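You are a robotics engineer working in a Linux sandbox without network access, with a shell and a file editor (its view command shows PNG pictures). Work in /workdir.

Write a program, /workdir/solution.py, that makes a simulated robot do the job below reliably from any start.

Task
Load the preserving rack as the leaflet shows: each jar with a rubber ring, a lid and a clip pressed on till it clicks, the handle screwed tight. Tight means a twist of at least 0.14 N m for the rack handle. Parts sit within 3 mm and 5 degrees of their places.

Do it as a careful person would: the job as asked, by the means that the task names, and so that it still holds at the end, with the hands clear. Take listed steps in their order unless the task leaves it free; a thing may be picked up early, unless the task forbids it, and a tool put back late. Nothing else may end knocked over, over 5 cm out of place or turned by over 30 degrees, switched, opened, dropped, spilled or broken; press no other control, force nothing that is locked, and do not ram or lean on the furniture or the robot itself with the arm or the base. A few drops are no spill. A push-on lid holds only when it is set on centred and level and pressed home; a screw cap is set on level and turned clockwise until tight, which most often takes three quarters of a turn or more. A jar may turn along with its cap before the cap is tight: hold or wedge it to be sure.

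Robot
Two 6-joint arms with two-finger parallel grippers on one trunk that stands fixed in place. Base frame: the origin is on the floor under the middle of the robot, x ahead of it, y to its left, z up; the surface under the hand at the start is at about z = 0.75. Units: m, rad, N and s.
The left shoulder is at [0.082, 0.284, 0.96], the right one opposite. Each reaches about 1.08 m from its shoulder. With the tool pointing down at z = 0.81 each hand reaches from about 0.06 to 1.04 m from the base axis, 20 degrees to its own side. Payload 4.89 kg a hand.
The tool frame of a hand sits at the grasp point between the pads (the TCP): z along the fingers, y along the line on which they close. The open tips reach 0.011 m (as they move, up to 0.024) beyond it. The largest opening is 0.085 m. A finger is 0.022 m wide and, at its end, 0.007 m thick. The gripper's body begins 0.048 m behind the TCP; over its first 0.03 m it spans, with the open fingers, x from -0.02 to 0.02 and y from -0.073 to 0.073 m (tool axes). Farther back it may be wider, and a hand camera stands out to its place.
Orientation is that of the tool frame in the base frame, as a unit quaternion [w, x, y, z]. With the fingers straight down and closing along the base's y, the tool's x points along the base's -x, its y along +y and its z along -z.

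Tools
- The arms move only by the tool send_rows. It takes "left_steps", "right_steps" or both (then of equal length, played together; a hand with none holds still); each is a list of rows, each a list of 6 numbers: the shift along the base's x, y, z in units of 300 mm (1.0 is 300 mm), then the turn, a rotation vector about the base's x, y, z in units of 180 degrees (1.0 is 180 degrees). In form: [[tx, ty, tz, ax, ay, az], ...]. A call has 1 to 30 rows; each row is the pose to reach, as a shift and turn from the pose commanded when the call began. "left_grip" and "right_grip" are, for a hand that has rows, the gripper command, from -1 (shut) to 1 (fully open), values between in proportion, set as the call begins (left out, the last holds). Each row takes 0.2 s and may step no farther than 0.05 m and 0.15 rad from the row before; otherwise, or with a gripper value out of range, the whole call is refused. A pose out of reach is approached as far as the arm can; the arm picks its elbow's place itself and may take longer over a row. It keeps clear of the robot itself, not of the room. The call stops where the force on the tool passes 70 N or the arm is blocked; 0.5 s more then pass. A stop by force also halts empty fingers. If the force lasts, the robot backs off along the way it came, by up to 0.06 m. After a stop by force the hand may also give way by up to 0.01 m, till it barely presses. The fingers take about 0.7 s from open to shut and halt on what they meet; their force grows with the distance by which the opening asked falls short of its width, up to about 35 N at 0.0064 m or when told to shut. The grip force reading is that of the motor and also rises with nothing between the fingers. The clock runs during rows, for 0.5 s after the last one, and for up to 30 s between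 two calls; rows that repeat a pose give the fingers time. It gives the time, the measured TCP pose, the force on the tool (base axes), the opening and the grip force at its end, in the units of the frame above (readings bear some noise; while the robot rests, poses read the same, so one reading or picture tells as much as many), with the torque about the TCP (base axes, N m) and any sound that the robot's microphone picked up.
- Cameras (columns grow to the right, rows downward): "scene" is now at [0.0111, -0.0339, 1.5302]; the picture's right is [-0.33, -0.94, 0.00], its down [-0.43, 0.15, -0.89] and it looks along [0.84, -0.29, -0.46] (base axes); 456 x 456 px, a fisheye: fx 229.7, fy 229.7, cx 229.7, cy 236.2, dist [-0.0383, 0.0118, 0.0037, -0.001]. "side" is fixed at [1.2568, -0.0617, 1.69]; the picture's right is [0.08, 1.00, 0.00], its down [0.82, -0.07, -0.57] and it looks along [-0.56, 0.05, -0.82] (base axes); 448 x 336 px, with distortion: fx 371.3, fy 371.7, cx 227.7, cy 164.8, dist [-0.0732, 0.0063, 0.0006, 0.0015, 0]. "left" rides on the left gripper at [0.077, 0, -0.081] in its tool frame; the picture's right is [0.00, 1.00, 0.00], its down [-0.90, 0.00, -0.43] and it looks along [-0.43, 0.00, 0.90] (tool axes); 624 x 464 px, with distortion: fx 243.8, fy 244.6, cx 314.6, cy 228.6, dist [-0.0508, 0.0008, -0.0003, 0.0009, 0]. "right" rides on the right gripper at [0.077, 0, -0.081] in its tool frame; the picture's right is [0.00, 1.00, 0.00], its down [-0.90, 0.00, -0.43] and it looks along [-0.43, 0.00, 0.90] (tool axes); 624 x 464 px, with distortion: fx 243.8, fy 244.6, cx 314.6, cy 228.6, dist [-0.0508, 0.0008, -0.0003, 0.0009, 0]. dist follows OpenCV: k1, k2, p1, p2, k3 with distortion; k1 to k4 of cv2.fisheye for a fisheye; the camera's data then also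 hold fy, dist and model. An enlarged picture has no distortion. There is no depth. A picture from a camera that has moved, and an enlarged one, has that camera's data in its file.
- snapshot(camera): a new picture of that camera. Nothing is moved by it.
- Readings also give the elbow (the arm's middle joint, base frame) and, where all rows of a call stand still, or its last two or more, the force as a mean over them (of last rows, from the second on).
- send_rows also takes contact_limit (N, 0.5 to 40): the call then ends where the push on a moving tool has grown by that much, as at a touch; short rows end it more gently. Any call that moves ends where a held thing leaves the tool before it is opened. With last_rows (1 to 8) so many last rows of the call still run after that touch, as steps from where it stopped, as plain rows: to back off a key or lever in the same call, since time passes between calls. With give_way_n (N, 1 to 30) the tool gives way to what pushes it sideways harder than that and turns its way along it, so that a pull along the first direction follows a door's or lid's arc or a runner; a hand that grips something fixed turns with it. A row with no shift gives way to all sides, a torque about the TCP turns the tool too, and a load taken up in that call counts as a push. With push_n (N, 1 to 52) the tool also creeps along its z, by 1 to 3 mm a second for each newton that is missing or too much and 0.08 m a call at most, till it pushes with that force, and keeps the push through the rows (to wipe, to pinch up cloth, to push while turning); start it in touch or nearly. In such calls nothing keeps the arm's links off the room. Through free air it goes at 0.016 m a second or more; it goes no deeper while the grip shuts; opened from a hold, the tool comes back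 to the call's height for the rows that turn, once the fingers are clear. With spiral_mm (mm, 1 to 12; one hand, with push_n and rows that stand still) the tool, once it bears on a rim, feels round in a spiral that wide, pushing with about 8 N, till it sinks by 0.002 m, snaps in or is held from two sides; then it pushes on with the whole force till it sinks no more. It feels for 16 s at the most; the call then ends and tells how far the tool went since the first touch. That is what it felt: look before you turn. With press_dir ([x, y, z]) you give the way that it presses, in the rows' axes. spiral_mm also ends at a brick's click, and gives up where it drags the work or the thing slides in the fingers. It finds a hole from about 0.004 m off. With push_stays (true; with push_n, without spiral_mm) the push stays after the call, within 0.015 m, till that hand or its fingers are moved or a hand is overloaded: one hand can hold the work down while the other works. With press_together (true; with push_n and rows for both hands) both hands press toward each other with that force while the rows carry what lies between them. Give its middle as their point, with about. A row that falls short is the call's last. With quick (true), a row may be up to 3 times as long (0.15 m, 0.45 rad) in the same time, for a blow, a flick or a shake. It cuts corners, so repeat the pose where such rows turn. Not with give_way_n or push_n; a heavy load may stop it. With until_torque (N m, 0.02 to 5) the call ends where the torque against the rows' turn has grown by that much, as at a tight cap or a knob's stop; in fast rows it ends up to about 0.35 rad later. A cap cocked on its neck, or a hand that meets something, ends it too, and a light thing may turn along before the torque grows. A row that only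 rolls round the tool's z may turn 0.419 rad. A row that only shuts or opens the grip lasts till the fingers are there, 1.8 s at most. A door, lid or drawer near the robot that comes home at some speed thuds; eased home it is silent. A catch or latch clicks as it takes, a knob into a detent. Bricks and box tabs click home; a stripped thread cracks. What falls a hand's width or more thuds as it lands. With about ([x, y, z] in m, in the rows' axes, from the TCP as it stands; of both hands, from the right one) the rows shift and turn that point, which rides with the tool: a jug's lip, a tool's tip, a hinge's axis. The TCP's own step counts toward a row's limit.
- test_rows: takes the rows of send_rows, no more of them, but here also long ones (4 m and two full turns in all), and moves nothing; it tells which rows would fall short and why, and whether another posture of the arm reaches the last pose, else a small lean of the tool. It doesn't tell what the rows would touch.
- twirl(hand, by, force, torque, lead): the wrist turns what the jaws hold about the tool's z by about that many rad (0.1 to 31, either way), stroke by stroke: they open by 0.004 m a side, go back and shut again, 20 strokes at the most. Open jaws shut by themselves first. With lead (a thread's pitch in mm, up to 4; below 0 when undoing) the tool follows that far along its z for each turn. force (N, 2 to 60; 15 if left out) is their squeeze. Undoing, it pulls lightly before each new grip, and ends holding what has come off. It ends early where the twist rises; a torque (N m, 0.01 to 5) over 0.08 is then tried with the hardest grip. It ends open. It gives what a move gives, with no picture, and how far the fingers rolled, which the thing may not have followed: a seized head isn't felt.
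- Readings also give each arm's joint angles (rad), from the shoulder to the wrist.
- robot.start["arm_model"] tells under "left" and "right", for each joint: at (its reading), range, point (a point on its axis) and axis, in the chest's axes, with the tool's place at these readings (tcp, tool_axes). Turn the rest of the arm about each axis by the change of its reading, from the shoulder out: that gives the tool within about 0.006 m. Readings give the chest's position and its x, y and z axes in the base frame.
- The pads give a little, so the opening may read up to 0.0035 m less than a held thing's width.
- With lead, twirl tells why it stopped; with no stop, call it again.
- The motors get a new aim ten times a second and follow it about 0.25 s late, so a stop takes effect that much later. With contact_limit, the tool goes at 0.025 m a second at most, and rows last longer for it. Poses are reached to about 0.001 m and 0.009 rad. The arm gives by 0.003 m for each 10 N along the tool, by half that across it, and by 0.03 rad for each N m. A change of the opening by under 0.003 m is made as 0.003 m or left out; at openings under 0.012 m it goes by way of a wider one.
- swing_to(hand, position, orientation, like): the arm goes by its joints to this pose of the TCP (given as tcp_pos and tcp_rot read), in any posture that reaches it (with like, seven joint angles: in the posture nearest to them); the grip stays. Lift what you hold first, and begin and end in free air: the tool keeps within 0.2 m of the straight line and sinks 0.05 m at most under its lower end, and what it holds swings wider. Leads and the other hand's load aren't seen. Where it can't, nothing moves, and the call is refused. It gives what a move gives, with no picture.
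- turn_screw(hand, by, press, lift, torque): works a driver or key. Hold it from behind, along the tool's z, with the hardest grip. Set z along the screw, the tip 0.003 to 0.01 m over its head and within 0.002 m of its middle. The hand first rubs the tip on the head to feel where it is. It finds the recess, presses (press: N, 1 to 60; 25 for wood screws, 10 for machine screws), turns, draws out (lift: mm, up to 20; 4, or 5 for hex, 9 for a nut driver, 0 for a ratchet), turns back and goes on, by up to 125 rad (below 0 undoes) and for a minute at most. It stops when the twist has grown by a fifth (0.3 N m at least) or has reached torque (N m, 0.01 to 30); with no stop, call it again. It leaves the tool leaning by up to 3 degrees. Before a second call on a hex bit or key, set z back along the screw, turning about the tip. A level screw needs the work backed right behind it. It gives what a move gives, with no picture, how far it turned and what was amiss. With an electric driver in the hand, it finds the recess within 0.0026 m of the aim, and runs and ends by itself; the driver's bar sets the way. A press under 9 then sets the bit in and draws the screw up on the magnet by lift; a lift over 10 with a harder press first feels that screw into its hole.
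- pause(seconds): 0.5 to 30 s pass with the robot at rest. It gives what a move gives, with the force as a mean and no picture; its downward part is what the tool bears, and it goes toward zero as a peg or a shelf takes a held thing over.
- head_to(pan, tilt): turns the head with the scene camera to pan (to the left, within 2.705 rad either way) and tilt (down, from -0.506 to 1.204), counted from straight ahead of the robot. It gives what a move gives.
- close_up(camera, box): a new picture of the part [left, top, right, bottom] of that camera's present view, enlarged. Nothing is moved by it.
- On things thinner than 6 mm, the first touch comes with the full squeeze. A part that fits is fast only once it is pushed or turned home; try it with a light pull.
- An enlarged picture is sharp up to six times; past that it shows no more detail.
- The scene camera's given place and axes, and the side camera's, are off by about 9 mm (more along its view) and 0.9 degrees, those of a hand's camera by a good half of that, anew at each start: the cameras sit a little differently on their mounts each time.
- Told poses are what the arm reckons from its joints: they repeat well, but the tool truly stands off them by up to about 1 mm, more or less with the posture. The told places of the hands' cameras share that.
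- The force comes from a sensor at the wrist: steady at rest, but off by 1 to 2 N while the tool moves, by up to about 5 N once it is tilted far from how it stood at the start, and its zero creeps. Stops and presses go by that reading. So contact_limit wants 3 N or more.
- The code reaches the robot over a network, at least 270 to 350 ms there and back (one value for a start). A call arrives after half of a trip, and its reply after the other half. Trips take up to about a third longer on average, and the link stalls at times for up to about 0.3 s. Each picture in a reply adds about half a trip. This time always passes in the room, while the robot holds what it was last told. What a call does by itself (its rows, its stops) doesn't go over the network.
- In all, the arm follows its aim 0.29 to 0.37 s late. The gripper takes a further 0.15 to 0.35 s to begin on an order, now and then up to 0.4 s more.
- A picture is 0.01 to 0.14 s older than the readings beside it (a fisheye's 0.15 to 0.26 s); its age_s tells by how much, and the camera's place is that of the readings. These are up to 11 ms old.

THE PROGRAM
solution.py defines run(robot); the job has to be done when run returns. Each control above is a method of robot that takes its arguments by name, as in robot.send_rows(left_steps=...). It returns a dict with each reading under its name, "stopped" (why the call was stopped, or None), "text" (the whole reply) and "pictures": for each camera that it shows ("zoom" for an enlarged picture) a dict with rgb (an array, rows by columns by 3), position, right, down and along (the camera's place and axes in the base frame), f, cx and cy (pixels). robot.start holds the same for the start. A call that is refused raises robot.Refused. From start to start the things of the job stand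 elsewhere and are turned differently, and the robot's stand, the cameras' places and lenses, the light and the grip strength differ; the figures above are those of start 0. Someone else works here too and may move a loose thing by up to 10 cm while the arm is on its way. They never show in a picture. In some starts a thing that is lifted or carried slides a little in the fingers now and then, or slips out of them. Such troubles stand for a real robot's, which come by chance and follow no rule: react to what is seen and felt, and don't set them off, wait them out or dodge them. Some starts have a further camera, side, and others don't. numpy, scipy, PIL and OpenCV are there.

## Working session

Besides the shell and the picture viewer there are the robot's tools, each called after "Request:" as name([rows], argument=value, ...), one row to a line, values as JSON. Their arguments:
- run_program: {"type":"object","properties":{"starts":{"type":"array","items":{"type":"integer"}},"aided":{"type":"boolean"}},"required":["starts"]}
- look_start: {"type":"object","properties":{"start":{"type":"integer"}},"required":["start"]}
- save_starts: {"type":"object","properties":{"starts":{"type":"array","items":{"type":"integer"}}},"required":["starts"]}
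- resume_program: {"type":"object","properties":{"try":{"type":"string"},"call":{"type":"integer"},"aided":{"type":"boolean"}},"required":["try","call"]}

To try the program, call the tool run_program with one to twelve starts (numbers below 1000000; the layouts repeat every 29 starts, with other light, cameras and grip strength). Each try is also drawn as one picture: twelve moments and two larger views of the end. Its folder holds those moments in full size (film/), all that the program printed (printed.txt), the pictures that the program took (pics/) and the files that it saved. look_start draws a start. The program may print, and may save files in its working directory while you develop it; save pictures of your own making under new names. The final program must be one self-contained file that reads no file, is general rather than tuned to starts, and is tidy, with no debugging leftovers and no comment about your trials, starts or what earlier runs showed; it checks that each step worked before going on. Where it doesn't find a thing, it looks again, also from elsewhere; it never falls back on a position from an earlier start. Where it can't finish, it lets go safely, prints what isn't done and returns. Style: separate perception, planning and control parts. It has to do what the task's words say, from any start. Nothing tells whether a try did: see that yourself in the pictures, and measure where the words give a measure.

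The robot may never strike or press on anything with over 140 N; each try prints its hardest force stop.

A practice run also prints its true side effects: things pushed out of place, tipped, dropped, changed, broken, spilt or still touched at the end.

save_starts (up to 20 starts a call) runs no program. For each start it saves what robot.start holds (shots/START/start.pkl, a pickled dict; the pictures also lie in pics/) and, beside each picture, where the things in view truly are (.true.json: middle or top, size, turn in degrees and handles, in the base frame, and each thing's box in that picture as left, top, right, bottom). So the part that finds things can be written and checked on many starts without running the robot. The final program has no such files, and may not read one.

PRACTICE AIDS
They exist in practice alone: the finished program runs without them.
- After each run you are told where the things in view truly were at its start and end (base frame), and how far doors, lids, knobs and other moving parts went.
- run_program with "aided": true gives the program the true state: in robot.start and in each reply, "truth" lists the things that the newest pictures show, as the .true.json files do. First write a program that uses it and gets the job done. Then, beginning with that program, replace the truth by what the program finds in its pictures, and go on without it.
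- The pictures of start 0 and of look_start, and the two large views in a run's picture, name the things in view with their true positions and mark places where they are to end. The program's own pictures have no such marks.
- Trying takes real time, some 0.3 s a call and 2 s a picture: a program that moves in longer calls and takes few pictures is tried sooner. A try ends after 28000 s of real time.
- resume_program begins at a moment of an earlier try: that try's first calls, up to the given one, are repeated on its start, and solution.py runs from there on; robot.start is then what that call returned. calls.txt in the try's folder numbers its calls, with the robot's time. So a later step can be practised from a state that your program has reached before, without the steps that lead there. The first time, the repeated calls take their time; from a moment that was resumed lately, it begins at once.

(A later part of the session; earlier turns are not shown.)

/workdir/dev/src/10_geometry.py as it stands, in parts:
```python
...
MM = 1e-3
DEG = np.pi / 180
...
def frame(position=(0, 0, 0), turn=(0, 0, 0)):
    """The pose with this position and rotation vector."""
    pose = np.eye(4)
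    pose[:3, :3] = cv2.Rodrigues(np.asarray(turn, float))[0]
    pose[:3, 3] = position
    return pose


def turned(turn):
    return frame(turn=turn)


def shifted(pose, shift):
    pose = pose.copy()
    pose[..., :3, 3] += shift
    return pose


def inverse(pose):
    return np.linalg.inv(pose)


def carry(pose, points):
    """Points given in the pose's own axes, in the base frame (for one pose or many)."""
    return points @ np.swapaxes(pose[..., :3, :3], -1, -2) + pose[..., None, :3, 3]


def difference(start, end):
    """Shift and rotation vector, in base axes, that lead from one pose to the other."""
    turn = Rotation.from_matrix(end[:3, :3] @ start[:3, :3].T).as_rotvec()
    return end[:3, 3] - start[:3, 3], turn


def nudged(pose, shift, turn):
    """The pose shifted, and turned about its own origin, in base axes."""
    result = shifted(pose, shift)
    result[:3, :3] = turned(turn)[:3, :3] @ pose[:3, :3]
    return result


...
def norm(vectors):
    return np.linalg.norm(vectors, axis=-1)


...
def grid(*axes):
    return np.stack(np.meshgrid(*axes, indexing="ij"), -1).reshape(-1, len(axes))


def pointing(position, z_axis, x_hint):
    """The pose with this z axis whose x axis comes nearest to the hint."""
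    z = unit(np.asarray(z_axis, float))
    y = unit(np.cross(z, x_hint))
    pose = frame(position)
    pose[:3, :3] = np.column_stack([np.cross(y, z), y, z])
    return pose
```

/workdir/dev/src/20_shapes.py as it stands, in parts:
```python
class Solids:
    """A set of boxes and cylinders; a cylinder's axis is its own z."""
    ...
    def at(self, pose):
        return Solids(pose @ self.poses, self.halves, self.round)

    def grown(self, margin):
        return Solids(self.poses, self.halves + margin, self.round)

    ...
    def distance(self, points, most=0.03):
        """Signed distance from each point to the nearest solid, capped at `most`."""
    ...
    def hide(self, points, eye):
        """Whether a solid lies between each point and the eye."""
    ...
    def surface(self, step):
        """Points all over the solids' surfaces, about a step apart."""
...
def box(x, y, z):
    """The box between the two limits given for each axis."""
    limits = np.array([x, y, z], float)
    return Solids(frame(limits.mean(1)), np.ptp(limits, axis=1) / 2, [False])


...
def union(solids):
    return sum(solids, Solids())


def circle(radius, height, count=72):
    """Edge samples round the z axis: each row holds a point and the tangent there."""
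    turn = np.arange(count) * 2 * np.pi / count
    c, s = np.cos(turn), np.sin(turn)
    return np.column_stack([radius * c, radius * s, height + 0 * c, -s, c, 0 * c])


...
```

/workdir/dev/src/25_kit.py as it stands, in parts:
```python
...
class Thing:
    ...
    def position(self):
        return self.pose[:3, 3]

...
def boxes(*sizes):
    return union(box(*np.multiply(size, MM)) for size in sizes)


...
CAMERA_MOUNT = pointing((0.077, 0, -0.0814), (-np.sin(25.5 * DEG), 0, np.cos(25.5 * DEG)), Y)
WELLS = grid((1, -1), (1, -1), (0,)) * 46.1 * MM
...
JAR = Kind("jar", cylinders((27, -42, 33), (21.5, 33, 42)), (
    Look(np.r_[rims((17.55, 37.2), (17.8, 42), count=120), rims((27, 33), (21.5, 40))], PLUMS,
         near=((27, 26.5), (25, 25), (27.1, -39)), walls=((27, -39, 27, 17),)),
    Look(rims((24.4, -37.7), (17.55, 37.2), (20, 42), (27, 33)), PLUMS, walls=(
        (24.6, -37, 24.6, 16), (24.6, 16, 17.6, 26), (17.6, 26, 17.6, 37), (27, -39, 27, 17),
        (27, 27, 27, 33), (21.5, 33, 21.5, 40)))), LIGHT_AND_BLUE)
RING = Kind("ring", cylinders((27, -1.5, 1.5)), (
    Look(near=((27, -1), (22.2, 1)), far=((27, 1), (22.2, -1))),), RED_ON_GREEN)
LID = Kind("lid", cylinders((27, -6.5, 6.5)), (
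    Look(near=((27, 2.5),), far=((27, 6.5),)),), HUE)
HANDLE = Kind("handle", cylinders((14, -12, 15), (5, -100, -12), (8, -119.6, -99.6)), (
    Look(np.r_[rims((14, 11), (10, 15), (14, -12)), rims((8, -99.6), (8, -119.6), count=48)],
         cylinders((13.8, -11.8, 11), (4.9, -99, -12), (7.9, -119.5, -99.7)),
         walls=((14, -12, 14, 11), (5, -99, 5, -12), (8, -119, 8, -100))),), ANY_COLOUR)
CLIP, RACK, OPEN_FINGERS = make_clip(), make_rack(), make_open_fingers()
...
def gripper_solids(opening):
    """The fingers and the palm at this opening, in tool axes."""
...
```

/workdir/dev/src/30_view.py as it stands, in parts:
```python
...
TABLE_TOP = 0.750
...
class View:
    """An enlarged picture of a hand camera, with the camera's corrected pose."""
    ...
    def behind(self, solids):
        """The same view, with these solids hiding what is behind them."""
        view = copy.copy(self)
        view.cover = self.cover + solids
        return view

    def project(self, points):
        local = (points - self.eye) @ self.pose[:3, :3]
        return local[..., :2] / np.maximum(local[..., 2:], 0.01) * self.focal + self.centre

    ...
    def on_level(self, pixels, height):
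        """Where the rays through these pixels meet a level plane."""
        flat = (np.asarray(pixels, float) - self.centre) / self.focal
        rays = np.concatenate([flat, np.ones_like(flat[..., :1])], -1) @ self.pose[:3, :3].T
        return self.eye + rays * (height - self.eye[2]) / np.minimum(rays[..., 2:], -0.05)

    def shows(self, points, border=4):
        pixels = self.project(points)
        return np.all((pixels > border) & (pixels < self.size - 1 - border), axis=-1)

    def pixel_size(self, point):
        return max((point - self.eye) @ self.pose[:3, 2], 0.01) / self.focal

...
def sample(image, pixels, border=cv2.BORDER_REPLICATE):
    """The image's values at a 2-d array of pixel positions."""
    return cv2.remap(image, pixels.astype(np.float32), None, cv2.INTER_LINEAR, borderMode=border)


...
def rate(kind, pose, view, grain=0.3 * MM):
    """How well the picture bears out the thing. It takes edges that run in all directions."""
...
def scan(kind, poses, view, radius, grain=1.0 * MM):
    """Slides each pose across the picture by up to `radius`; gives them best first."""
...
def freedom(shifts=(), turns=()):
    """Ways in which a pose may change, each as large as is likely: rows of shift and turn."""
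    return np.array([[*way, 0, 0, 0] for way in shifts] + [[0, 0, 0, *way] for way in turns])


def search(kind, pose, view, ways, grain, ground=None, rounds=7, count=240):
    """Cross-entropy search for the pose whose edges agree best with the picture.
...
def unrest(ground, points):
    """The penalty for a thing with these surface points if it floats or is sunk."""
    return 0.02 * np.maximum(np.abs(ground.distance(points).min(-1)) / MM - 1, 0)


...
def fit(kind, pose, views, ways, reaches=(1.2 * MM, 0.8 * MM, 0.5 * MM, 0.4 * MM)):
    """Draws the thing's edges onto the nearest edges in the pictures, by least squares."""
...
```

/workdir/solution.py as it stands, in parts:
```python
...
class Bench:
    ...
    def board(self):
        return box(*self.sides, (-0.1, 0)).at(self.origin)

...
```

```bash
cd /workdir/dev; cat > src/32_locate.py <<'E'


BOARD_THICKNESS = 12 * MM
RACK_THICKNESS = 5 * MM
RAIL_HEIGHT = 7 * MM
PERCHES = np.array([5, 40, 90]) * MM                    # heights of what juts from the board
BOARD_SIDES = np.array([(-0.2, 0.13), (-0.339, 0.339)])  # from the middle of the rack
WORKSPACE = np.array([(0.36, -0.72), (1.12, 0.52)])
STANDS = {RING: boxes(((-42, 42), (-14, 14), (0, 7))),
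          HANDLE: boxes(((-20, 20), (-20, 20), (0, 20)))}
# The scores from which a match is worth a closer look, and from which it is believed.
LEAST_GLIMPSE = {JAR: 0.38, LID: 0.45, RING: 0.45, CLIP: 0.3, HANDLE: 0.4}
LEAST_SCORE = {JAR: 0.36, LID: 0.52, RING: 0.45, CLIP: 0.37, HANDLE: 0.35, RACK: 0.5}
LEVEL_WAYS = freedom([X * 2 * MM, Y * 2 * MM], [Z * 5 * DEG])


class Bench:
    """What stays put: the table, the board under the rack, and the leaflet behind the board."""

    def __init__(self, rack):
        self.origin = shifted(rack, -RACK_THICKNESS * Z)
        self.board_top = self.origin[2, 3]
        self.table_top = self.board_top - BOARD_THICKNESS
        self.board = box(*BOARD_SIDES, (-0.1, 0)).at(self.origin)
        self.ground = box((-1, 3), (-2, 2), (self.table_top - 0.1, self.table_top)) + self.board
        back = BOARD_SIDES[0, 1]
        leaflet = frame((back + 0.02, 0, -BOARD_THICKNESS), Y * 25 * DEG)
        self.backdrop = (box((0, 0.1), (-0.22, 0.24), (0, 0.31)).at(leaflet)
                         + box((back + 0.15, 1), (-1, 1), (-0.1, 0.4))).at(self.origin)
        self.stands = Solids()      # of the rings and the handle

    def add_stand(self, thing):
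        place = [*thing.position[:2], self.board_top]
        self.stands += STANDS[thing.kind].at(shifted(self.origin, place - self.origin[:3, 3]))

    def local(self, points):
        return (points - self.origin[:3, 3]) @ self.origin[:3, :3]

    def inside_board(self, points):
        """How far inside the board's outline each point lies; negative outside."""
        flat = self.local(points)[..., :2]
        return np.minimum(flat - BOARD_SIDES[:, 0], BOARD_SIDES[:, 1] - flat).min(-1)

    def outside_rack(self, points):
        """How far outside the rack's outline each point lies; negative inside."""
        return norm(self.local(points)[..., :2]) - 0.1

    def before_leaflet(self, points):
        local = self.local(points)
        beside = np.abs(local[..., 1]) > 0.24
        return local[..., 0] < BOARD_SIDES[0, 1] + np.where(beside, 0.12, 0.025)

    def white(self, view):
        """The board's colour in this view, from its palest places; None if little of it shows."""
        points = carry(self.origin, grid(*[np.arange(*side, 0.01) for side in BOARD_SIDES], [0]))
        points = points[view.shows(points) & ~view.cover.hide(points, view.eye)]
        if len(points) < 100:
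            return None
        colours = sample(view.log, view.project(points)[None])[0]
        return np.median(colours[colours[:, 2] >= np.percentile(colours[:, 2], 70)], axis=0)


def tipped(tilt, count):
    """Postures of a round thing with this tilt in degrees, toward all sides."""
    return [turned(way[:3] * tilt * DEG) for way in circle(1, 0, count)]


@functools.cache
def level_postures(kind):
    """The ways in which a thing stands or lies on a level surface."""
    if kind is CLIP:
        headings = [turned(Z * turn * DEG) for turn in range(0, 360, 10)]
        return headings[:18] + [heading @ turned(X * 90 * DEG) for heading in headings]
    return [np.eye(4)] + {JAR: tipped(90, 36), HANDLE: tipped(87.4, 72)}.get(kind, [])


@functools.cache
def leaning_postures(kind):
    """The ways in which a thing leans on a low edge."""
    if kind is CLIP:
        return [lying @ turned(way * 24 * DEG)
                for lying in level_postures(CLIP)[18:] for way in (X, -X, Z, -Z)]
    if kind is HANDLE:
        return tipped(80, 72) + tipped(95, 72)
    return tipped(15, 8) + tipped(75, 24) + tipped(105, 24) if kind is JAR else tipped(20, 8)


def set_down(kind, postures, view, spot, height):
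    """These postures on the line of sight to the spot, with their lowest points at that height."""
    seen = kind.middle
    poses = np.array(postures)
    rises = (poses[:, :3, :3] @ seen)[:, 2] - carry(poses, kind.points)[..., 2].min(-1)
    places = view.on_level(view.project(spot), height + rises[:, None])
    return shifted(poses, places - poses[:, :3, :3] @ seen)


def perched(kind, view, spot, bench):
    """Poses in which a thing may have come to rest on the rack."""
    steep = tipped(45, 16) if kind.round else []
    postures = level_postures(kind) + leaning_postures(kind) + steep
    return np.concatenate([set_down(kind, postures, view, spot, bench.board_top + height)
                           for height in PERCHES])


def free_ways(kind, pose, view, across, deep, turn):
    """All the ways a thing can move, but for a round thing's spin."""
    sight = pointing(0 * Z, pose[:3, 3] - view.eye, view.pose[:3, 0])[:3, :3].T
    axes = pose[:3, :3].T[:2 if kind.round else 3]
    return freedom(sight * [[across], [across], [deep]], axes * turn)


def refine(kind, pose, view, ways):
    """The thing fitted to the picture, moving only in these ways."""
    pose = search(kind, pose, view, ways, 0.7 * MM, rounds=5, count=40 * len(ways))
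    pose = fit(kind, pose, [view], ways)
    return Thing(kind, pose, rate(kind, pose, view))


def refine_freely(kind, pose, view, ground=None):
    """The thing fitted to the picture in any posture; resting on the ground, if given."""
    for grain, size in ((1.0 * MM, 1), (0.5 * MM, 0.5)):
        ways = free_ways(kind, pose, view, 1.5 * MM, 6 * MM, 8 * DEG) * size
        pose = search(kind, pose, view, ways, grain, ground)
    deep = 4 * MM if ground is None else 0.3 * MM
    pose = fit(kind, pose, [view], free_ways(kind, pose, view, 2 * MM, deep, 4 * DEG))
    penalty = 0.06 if ground is None else 0.02 + unrest(ground, carry(pose, kind.points))
    return Thing(kind, pose, rate(kind, pose, view) - penalty)


def best_of(things):
    return max((thing for thing in things if thing), key=lambda thing: thing.score, default=None)


def glimpse(kind, view, spot, bench):
    """A quick score for there being a thing of this kind near the spot."""
    if bench.outside_rack(spot) < 0:
        guesses = perched(kind, view, spot, bench)
    else:
        height = bench.board_top if bench.inside_board(spot) > 0 else bench.table_top
        postures = level_postures(kind) + leaning_postures(kind)[::3]
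        guesses = set_down(kind, postures, view, spot, height)
    return max((rate(kind, guess.pose, view, 1 * MM)
                for guess in scan(kind, guesses, view, 0.028)[:5]), default=0)


def match_level(kind, view, spot, radius, bench):
    """Matches near the spot for a thing that rests on the table, the board or the rails."""
    inside, span = bench.inside_board(spot), radius + kind.radius
    heights = [bench.board_top] * int(inside > -span) + [bench.table_top] * int(inside < span)
    if kind is RING and inside > 0:
        heights.append(bench.board_top + RAIL_HEIGHT)
    guesses = []
    for height in heights:
        poses = set_down(kind, level_postures(kind), view, spot, height)
        guesses += [guess for guess in scan(kind, poses, view, radius)[:4] if guess.score > 0.15 and (
            bench.inside_board(guess.position) > -9 * MM if height > bench.table_top
            else bench.inside_board(carry(guess.pose, kind.points)).max() < 6 * MM)]
    matches = [refine(kind, guess.pose, view, LEVEL_WAYS[:2 if kind.round and guess.tilt < DEG else 3])
               for guess in sorted(guesses, key=lambda thing: -thing.score)[:3]]
    if kind is JAR and matches and best_of(matches).tilt > 45 * DEG:
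        both_ways = [nudged(best_of(matches).pose, 0 * Z, Z * turn) for turn in (0, np.pi)]
        matches += [refine(kind, guess.pose, view, LEVEL_WAYS)
                    for guess in scan(kind, both_ways, view, 0.015)]
    return matches


def match_leaning(kind, view, spot, radius, bench, clutter):
    """Matches near the spot for a thing that leans on the board's edge or on other things."""
    ground = bench.ground + clutter
    if bench.outside_rack(spot) < 0.02:
        poses = perched(kind, view, spot, bench)
    elif abs(bench.inside_board(spot)) < radius + kind.radius:
        poses = set_down(kind, leaning_postures(kind), view, spot, bench.table_top)
    elif clutter.distance(spot, 1) < kind.radius:
        poses = set_down(kind, leaning_postures(kind), view, spot, bench.board_top)
    else:
        return []
    guesses = [guess for guess in scan(kind, poses, view, radius)[:12] if guess.score > 0.15]
    for guess in guesses:
        guess.score -= min(unrest(bench.board + clutter, carry(guess.pose, kind.points)), 0.3) / 2
    return [refine_freely(kind, guess.pose, view, ground)
            for guess in sorted(guesses, key=lambda thing: -thing.score)[:3]]


def locate(kind, view, spot, radius, bench, clutter):
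    """The best match near this spot for a thing at rest, or None."""
    view = view.behind(clutter)
    return best_of(match_level(kind, view, spot, radius, bench)
                   + match_leaning(kind, view, spot, radius, bench, clutter))


def hint(kind, view, white):
    """A rough map of where in the picture things of this kind may be."""
    red, green, blue = np.moveaxis(view.log - np.float32(white), -1, 0)
    if kind is CLIP:
        corners = cv2.cornerMinEigenVal(green, int(0.008 / view.pixel_size(view.target)) + 2)
        return np.minimum(np.sqrt(np.maximum(corners, 0)) * 25, 1)
    if kind is JAR:
        likely = (green < -0.45) & (blue - green > -0.15) & (blue - red < 0.12) & (green > -2.4)
    elif kind is LID:
        likely = (green - red > 0.07) & (green - blue > 0)
    elif kind is RACK:
        likely = blue - red > 0.4
    else:
        likely = (red - green > 0.5) & (blue - green < -0.15)
    return likely.astype(np.float32)


def has_colour(thing, view, white):
    """Whether the picture has the thing's colour within its outline; steel has none."""
    if thing.kind is CLIP:
        return True
    inner = thing.kind.points * {RING: 0.92, LID: 0.5, JAR: 0.4, HANDLE: 0.1}[thing.kind]
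    pixels = view.project(carry(thing.pose, inner))
    return sample(hint(thing.kind, view, white), pixels[None]).mean() > 0.3


def candidates(kind, view, white, bench=None):
    """Spots in the open where a thing of this kind may be, the likeliest first."""
    pixels = grid(np.arange(0, view.size[1], 4), np.arange(0, view.size[0], 4))[:, ::-1] + 1.5
    height = TABLE_TOP + {JAR: 0.055, HANDLE: 0.08}.get(kind, 0.017)
    spots = view.on_level(pixels, height)
    allowed = np.all((spots[:, :2] > WORKSPACE[0]) & (spots[:, :2] < WORKSPACE[1]), axis=1)
    allowed &= ~view.cover.grown(3 * MM).hide(view.on_level(pixels, height - 0.017), view.eye)
    if bench is not None:
        allowed &= bench.before_leaflet(spots)
    shape = -(-view.size[::-1] // 4)
    likely = cv2.resize(hint(kind, view, white), tuple(shape[::-1]), interpolation=cv2.INTER_AREA)
    blur = (0.04 if kind is RACK else 0.013) / (4 * view.pixel_size(view.target))
    likely = cv2.GaussianBlur(likely * allowed.reshape(shape), (0, 0), blur).ravel()
    found = []
    while likely.max() > 0.08 and len(found) < 24:
        found.append(spots[likely.argmax()])
        likely[norm(spots - found[-1]) < (0.12 if kind is RACK else 0.036)] = 0
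    return found


def find_rack(view):
    """The rack, turned so that its x axis points away from the robot, or None."""
    results = []
    for spot in candidates(RACK, view, np.zeros(3))[:2]:
        guesses = [frame((*spot[:2], TABLE_TOP + BOARD_THICKNESS + RACK_THICKNESS), Z * turn)
                   for turn in np.arange(-42, 45, 6) * DEG]
        results += [refine(RACK, guess.pose, view, LEVEL_WAYS)
                    for guess in scan(RACK, guesses, view, 0.04, 2 * MM)[:1]]
    return best_of(rack for rack in results if rack.score > LEAST_SCORE[RACK])
E
python3 - <<'E'
s=open('/workdir/dev/src/32_locate.py').read()
s=s.replace('''    seen = kind.middle
    poses = np.array(postures)
    rises = (poses[:, :3, :3] @ seen)[:, 2] - carry(poses, kind.points)[..., 2].min(-1)
    places = view.on_level(view.project(spot), height + rises[:, None])
    return shifted(poses, places - poses[:, :3, :3] @ seen)
''','''    poses = np.array(postures)
    rises = -carry(poses, kind.points)[..., 2].min(-1, keepdims=True)
    return shifted(poses, view.on_level(view.project(spot), height + rises))
''')
open('/workdir/dev/src/32_locate.py','w').write(s)
E
cat > src/34_scene.py <<'E'


# How high above the rack's plate the middle of each part is in its place.
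SEAT_HEIGHT = {JAR: 42 * MM, RING: 76.5 * MM, LID: 84.5 * MM, CLIP: 86.5 * MM, HANDLE: 126.5 * MM}


@dataclass(eq=False)
class Place:
    """Where one part belongs, as the leaflet shows."""
    name: str
    kind: Kind
    offset: np.ndarray              # from the middle of the rack, in its axes
    below: list                     # the places under it, from the bottom up
    thing: Thing = None

    @property
    def ready(self):
        return self.thing is None and all(under.thing for under in self.below)

    @property
    def stack(self):
        return [under.thing for under in self.below]


class Scene:
    """What is known of the bench and the things on it."""

    def __init__(self):
        self.rack, self.bench, self.things = None, None, []
        self.places = []
        for kind, (number, well) in itertools.product((JAR, RING, LID, CLIP), enumerate(WELLS)):
            self.places.append(Place(f"{kind.name} {number + 1}", kind, well,
                                     self.places[number::len(WELLS)]))
        self.places.append(Place("handle", HANDLE, 0 * Z, []))

    def loose(self, kind):
        placed = [place.thing for place in self.places]
        return [thing for thing in self.things if thing.kind is kind and thing not in placed]

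    def misses(self, kind):
        """Whether fewer things of this kind are known than there are places for them."""
        return (sum(thing.kind is kind for thing in self.things)
                < sum(place.kind is kind for place in self.places))

    def solids(self, without=(), near=None):
        """The solids of the rack and all things, or of those within a hand's width of a point."""
        return union(thing.solids for thing in [self.rack, *self.things] if thing not in without
                     and (near is None or norm(thing.position - near) < thing.kind.radius + 0.12))

    def landmark(self, place):
        """The thing on which a part is centred when it goes to this place."""
        return place.stack[2 if place.kind is CLIP else 0] if place.below else self.rack

    def seat(self, place):
        """The pose of the part in this place. The clips' bridges run along the rack's y."""
        pose = self.rack.pose @ frame(place.offset + SEAT_HEIGHT[place.kind] * Z, Z * 90 * DEG)
        if place.below:
            pose[:2, 3] = self.landmark(place).position[:2]
        return pose

    def sits_well(self, thing, place):
        shift, turn = difference(self.seat(place), thing.pose)
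        askew = 0 if thing.kind.round else abs(np.sin(turn[2]))
        return norm(shift) < 3 * MM and max(thing.tilt, askew) < 5 * DEG


class Camera:
    """The camera of one hand, and what can be found out with it."""

    FINGER_BOXES = (140, 200, 490, 460), (150, 240, 290, 344), (340, 240, 480, 344)
    OVERVIEW_BOX = (110, 0, 510, 300)
    MOST_LETDOWNS = 4               # fruitless close looks for one kind from one lookout

    def __init__(self, robot, arm):
        self.robot, self.arm = robot, arm
        lens = robot.start["pictures"][arm.side]
        self.focal, self.bend = lens["f"], lens["dist"][0]
        self.centre = np.array([lens["cx"], lens["cy"]])
        self.size = np.array(lens["rgb"].shape[1::-1])
        self.mount, self.white = CAMERA_MOUNT, None

    def enlarge(self, limits):
        reply = self.robot.close_up(camera=self.arm.side, box=[int(limit) for limit in limits])
        return reply["pictures"]["zoom"]

    def view(self, limits):
        return View(self.enlarge(limits), self.mount, gripper_solids(self.arm.opening + 1 * MM))

    def look(self, point, radius):
        """An enlarged view of what lies within this radius of the point."""
        local = carry(inverse(self.arm.pose @ self.mount), point[None])[0]
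        flat = local[:2] / local[2]
        middle = self.centre + self.focal * flat * (1 + self.bend * flat @ flat)
        half = self.focal * radius * norm(local) / local[2] ** 2 / self.size[1]
        half = np.clip(half, 1 / 12, 0.5) * self.size
        middle = np.clip(middle, half, self.size - half)
        return self.view([*(middle - half), *(middle + half)])

    def calibrate(self):
        """Learns the camera's true mount from the open fingers; tells whether that worked."""
        mount, score = calibrate([View(self.enlarge(limits)) for limits in self.FINGER_BOXES])
        if score > 0.68:
            self.mount = mount
        return score > 0.68

    def survey(self, scene, kinds, zone, thorough):
        """Adds to the scene the missing things of these kinds that lie between two limits of y.

        A thorough survey follows fainter signs, and also looks on the rack."""
        overview, close_ups = self.view(self.OVERVIEW_BOX), []
        scene.rack = scene.rack or find_rack(overview)
        if scene.rack is None:
            return
        bench = scene.bench = scene.bench or Bench(scene.rack.pose)
        white = bench.white(overview)
        self.white = self.white if white is None else white
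        if self.white is None:
            return
        if thorough:
            self.find_fallen_home(scene, kinds, overview)
        for kind in filter(scene.misses, kinds):
            letdowns = 0
            for spot in self.leads(scene, kind, overview, zone, thorough):
                same = union(thing.solids for thing in scene.things if thing.kind is kind)
                if same.grown(8 * MM).hide(spot[None], overview.eye):
                    continue
                around = spot + circle(kind.radius + 0.01, 0, 8)[:, :3]
                view = next((view for view in close_ups if view.shows(around).all()), None)
                if view is None:
                    view = self.look(spot, max(kind.radius, 0.07))
                    close_ups.append(view)
                thing = locate(kind, view, spot, 0.028, bench, scene.solids(near=spot))
                if self.is_real(thing, view, scene):
                    scene.things.append(thing)
                else:
                    letdowns += 1
                if letdowns == self.MOST_LETDOWNS or not scene.misses(kind):
                    break

    def leads(self, scene, kind, overview, zone, thorough):
        """The spots that are worth a closer look, the most promising first."""
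        bench, known = scene.bench, overview.behind(scene.solids())
        if thorough:
            hidden = union(thing.solids for thing in scene.things if thing.kind is kind)
        else:
            hidden = scene.solids()
        spots = [spot for spot in candidates(kind, overview.behind(hidden), self.white, bench)
                 if zone[0] < spot[1] < zone[1]]
        scores = np.array([glimpse(kind, known, spot, bench) for spot in spots])
        least = LEAST_GLIMPSE[kind] * (0.65 if thorough else 1)
        return [spots[index] for index in np.argsort(-scores) if scores[index] > least]

    def find_fallen_home(self, scene, kinds, overview):
        """Counts in the parts that turn out to be in their places already."""
        for place in scene.places:
            if place.ready and place.kind in kinds and place.kind in (JAR, RING, LID):
                seat = scene.seat(place)
                if rate(place.kind, seat, overview, 1.5 * MM) > 0.5 * LEAST_GLIMPSE[place.kind]:
                    thing = self.find_seated(place, scene)
                    if thing and scene.sits_well(thing, place):
                        place.thing = thing
                        scene.things.append(thing)

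    def is_real(self, thing, view, scene, former=None):
        """Whether a match is good, has the right colour and isn't in the room of another thing."""
        if thing is None or thing.score < LEAST_SCORE[thing.kind]:
            return False
        others = [other for other in scene.things if other is not former]
        if any(other.kind is thing.kind and norm(other.position - thing.position) < 0.012
               for other in others):
            return False
        points = carry(thing.pose, thing.kind.points * 0.9)
        taken = union(other.solids for other in others).distance(points) < -3 * MM
        return taken.mean() < 0.1 and (self.white is None or has_colour(thing, view, self.white))

    def find_again(self, thing, scene):
        """Measures a loose thing from close by; tells whether it is still about there."""
        kind, clutter = thing.kind, scene.solids([thing], thing.position)
        view = self.look(carry(thing.pose, kind.points).mean(0), min(kind.radius, 0.06) + 0.025)
        found = locate(kind, view, thing.position, 0.02, scene.bench, clutter)
        if found is None or found.score < LEAST_SCORE[kind] + 0.25:
            found = best_of([found] + [refine_freely(kind, guess.pose, view.behind(clutter))
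                                       for guess in (thing, found) if guess])
        if not self.is_real(found, view, scene, thing):
            return False
        thing.pose, thing.score = found.pose, found.score
        return True

    def find_held(self, thing):
        """Measures how a thing sits in the fingers; tells whether it was seen there."""
        kind, (x, y, z) = thing.kind, self.arm.pose[:3, :3].T
        view = self.look(carry(thing.pose, kind.points).mean(0), min(kind.radius + 0.012, 0.06))
        slide = freedom([x * 1.5 * MM, y * 0.7 * MM, z * 1.5 * MM],
                        [y * 3 * DEG, x * 1.5 * DEG, z * 1.5 * DEG])
        found = refine(kind, thing.pose, view, slide)
        if found.score < LEAST_SCORE[kind] + 0.15:
            guesses = [nudged(thing.pose, z * depth * MM, y * turn * DEG)
                       for depth in (0, 6) for turn in range(-40, 41, 8)]
            for guess in scan(kind, guesses, view, 0.012)[:3]:
                other = refine(kind, guess.pose, view, slide)
                other.score -= 0.04 + 0.2 * norm(difference(thing.pose, other.pose)[1])
                found = best_of([found, other])
        if found.score < 0.8 * LEAST_SCORE[kind]:
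            return False
        thing.pose = found.pose
        return True

    def find_landmark(self, place, scene):
        """Measures anew the thing on which a part is to be centred."""
        mark = scene.landmark(place)
        if mark is scene.rack:
            view = self.look(carry(mark.pose, place.offset[None] / 2)[0], 0.085)
        else:
            view = self.look(scene.seat(place)[:3, 3], 0.045)
        view = view.behind(scene.solids([mark, scene.rack, *place.stack]))
        ways = freedom([X * 1.5 * MM, Y * 1.5 * MM], [] if mark.kind.round else [Z * 0.5 * DEG])
        found = refine(mark.kind, mark.pose, view, ways)
        if found.score < LEAST_SCORE[mark.kind]:
            return False
        mark.pose = found.pose
        return True

    def find_seated(self, place, scene):
        """The part as it lies at this place, or None."""
        kind, seat = place.kind, scene.seat(place)
        view = self.look(seat[:3, 3], min(kind.radius, 0.06) + 0.015)
        found = refine(kind, seat, view, LEVEL_WAYS[:2 if kind.round else 3] * 0.75)
        for rise in (0, 7):
            found = best_of([found, refine_freely(kind, shifted(seat, Z * rise * MM), view)])
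        if found.score < LEAST_SCORE[kind] or not has_colour(found, view, self.white):
            return None
        return found
E
```

```text
(no output)
```

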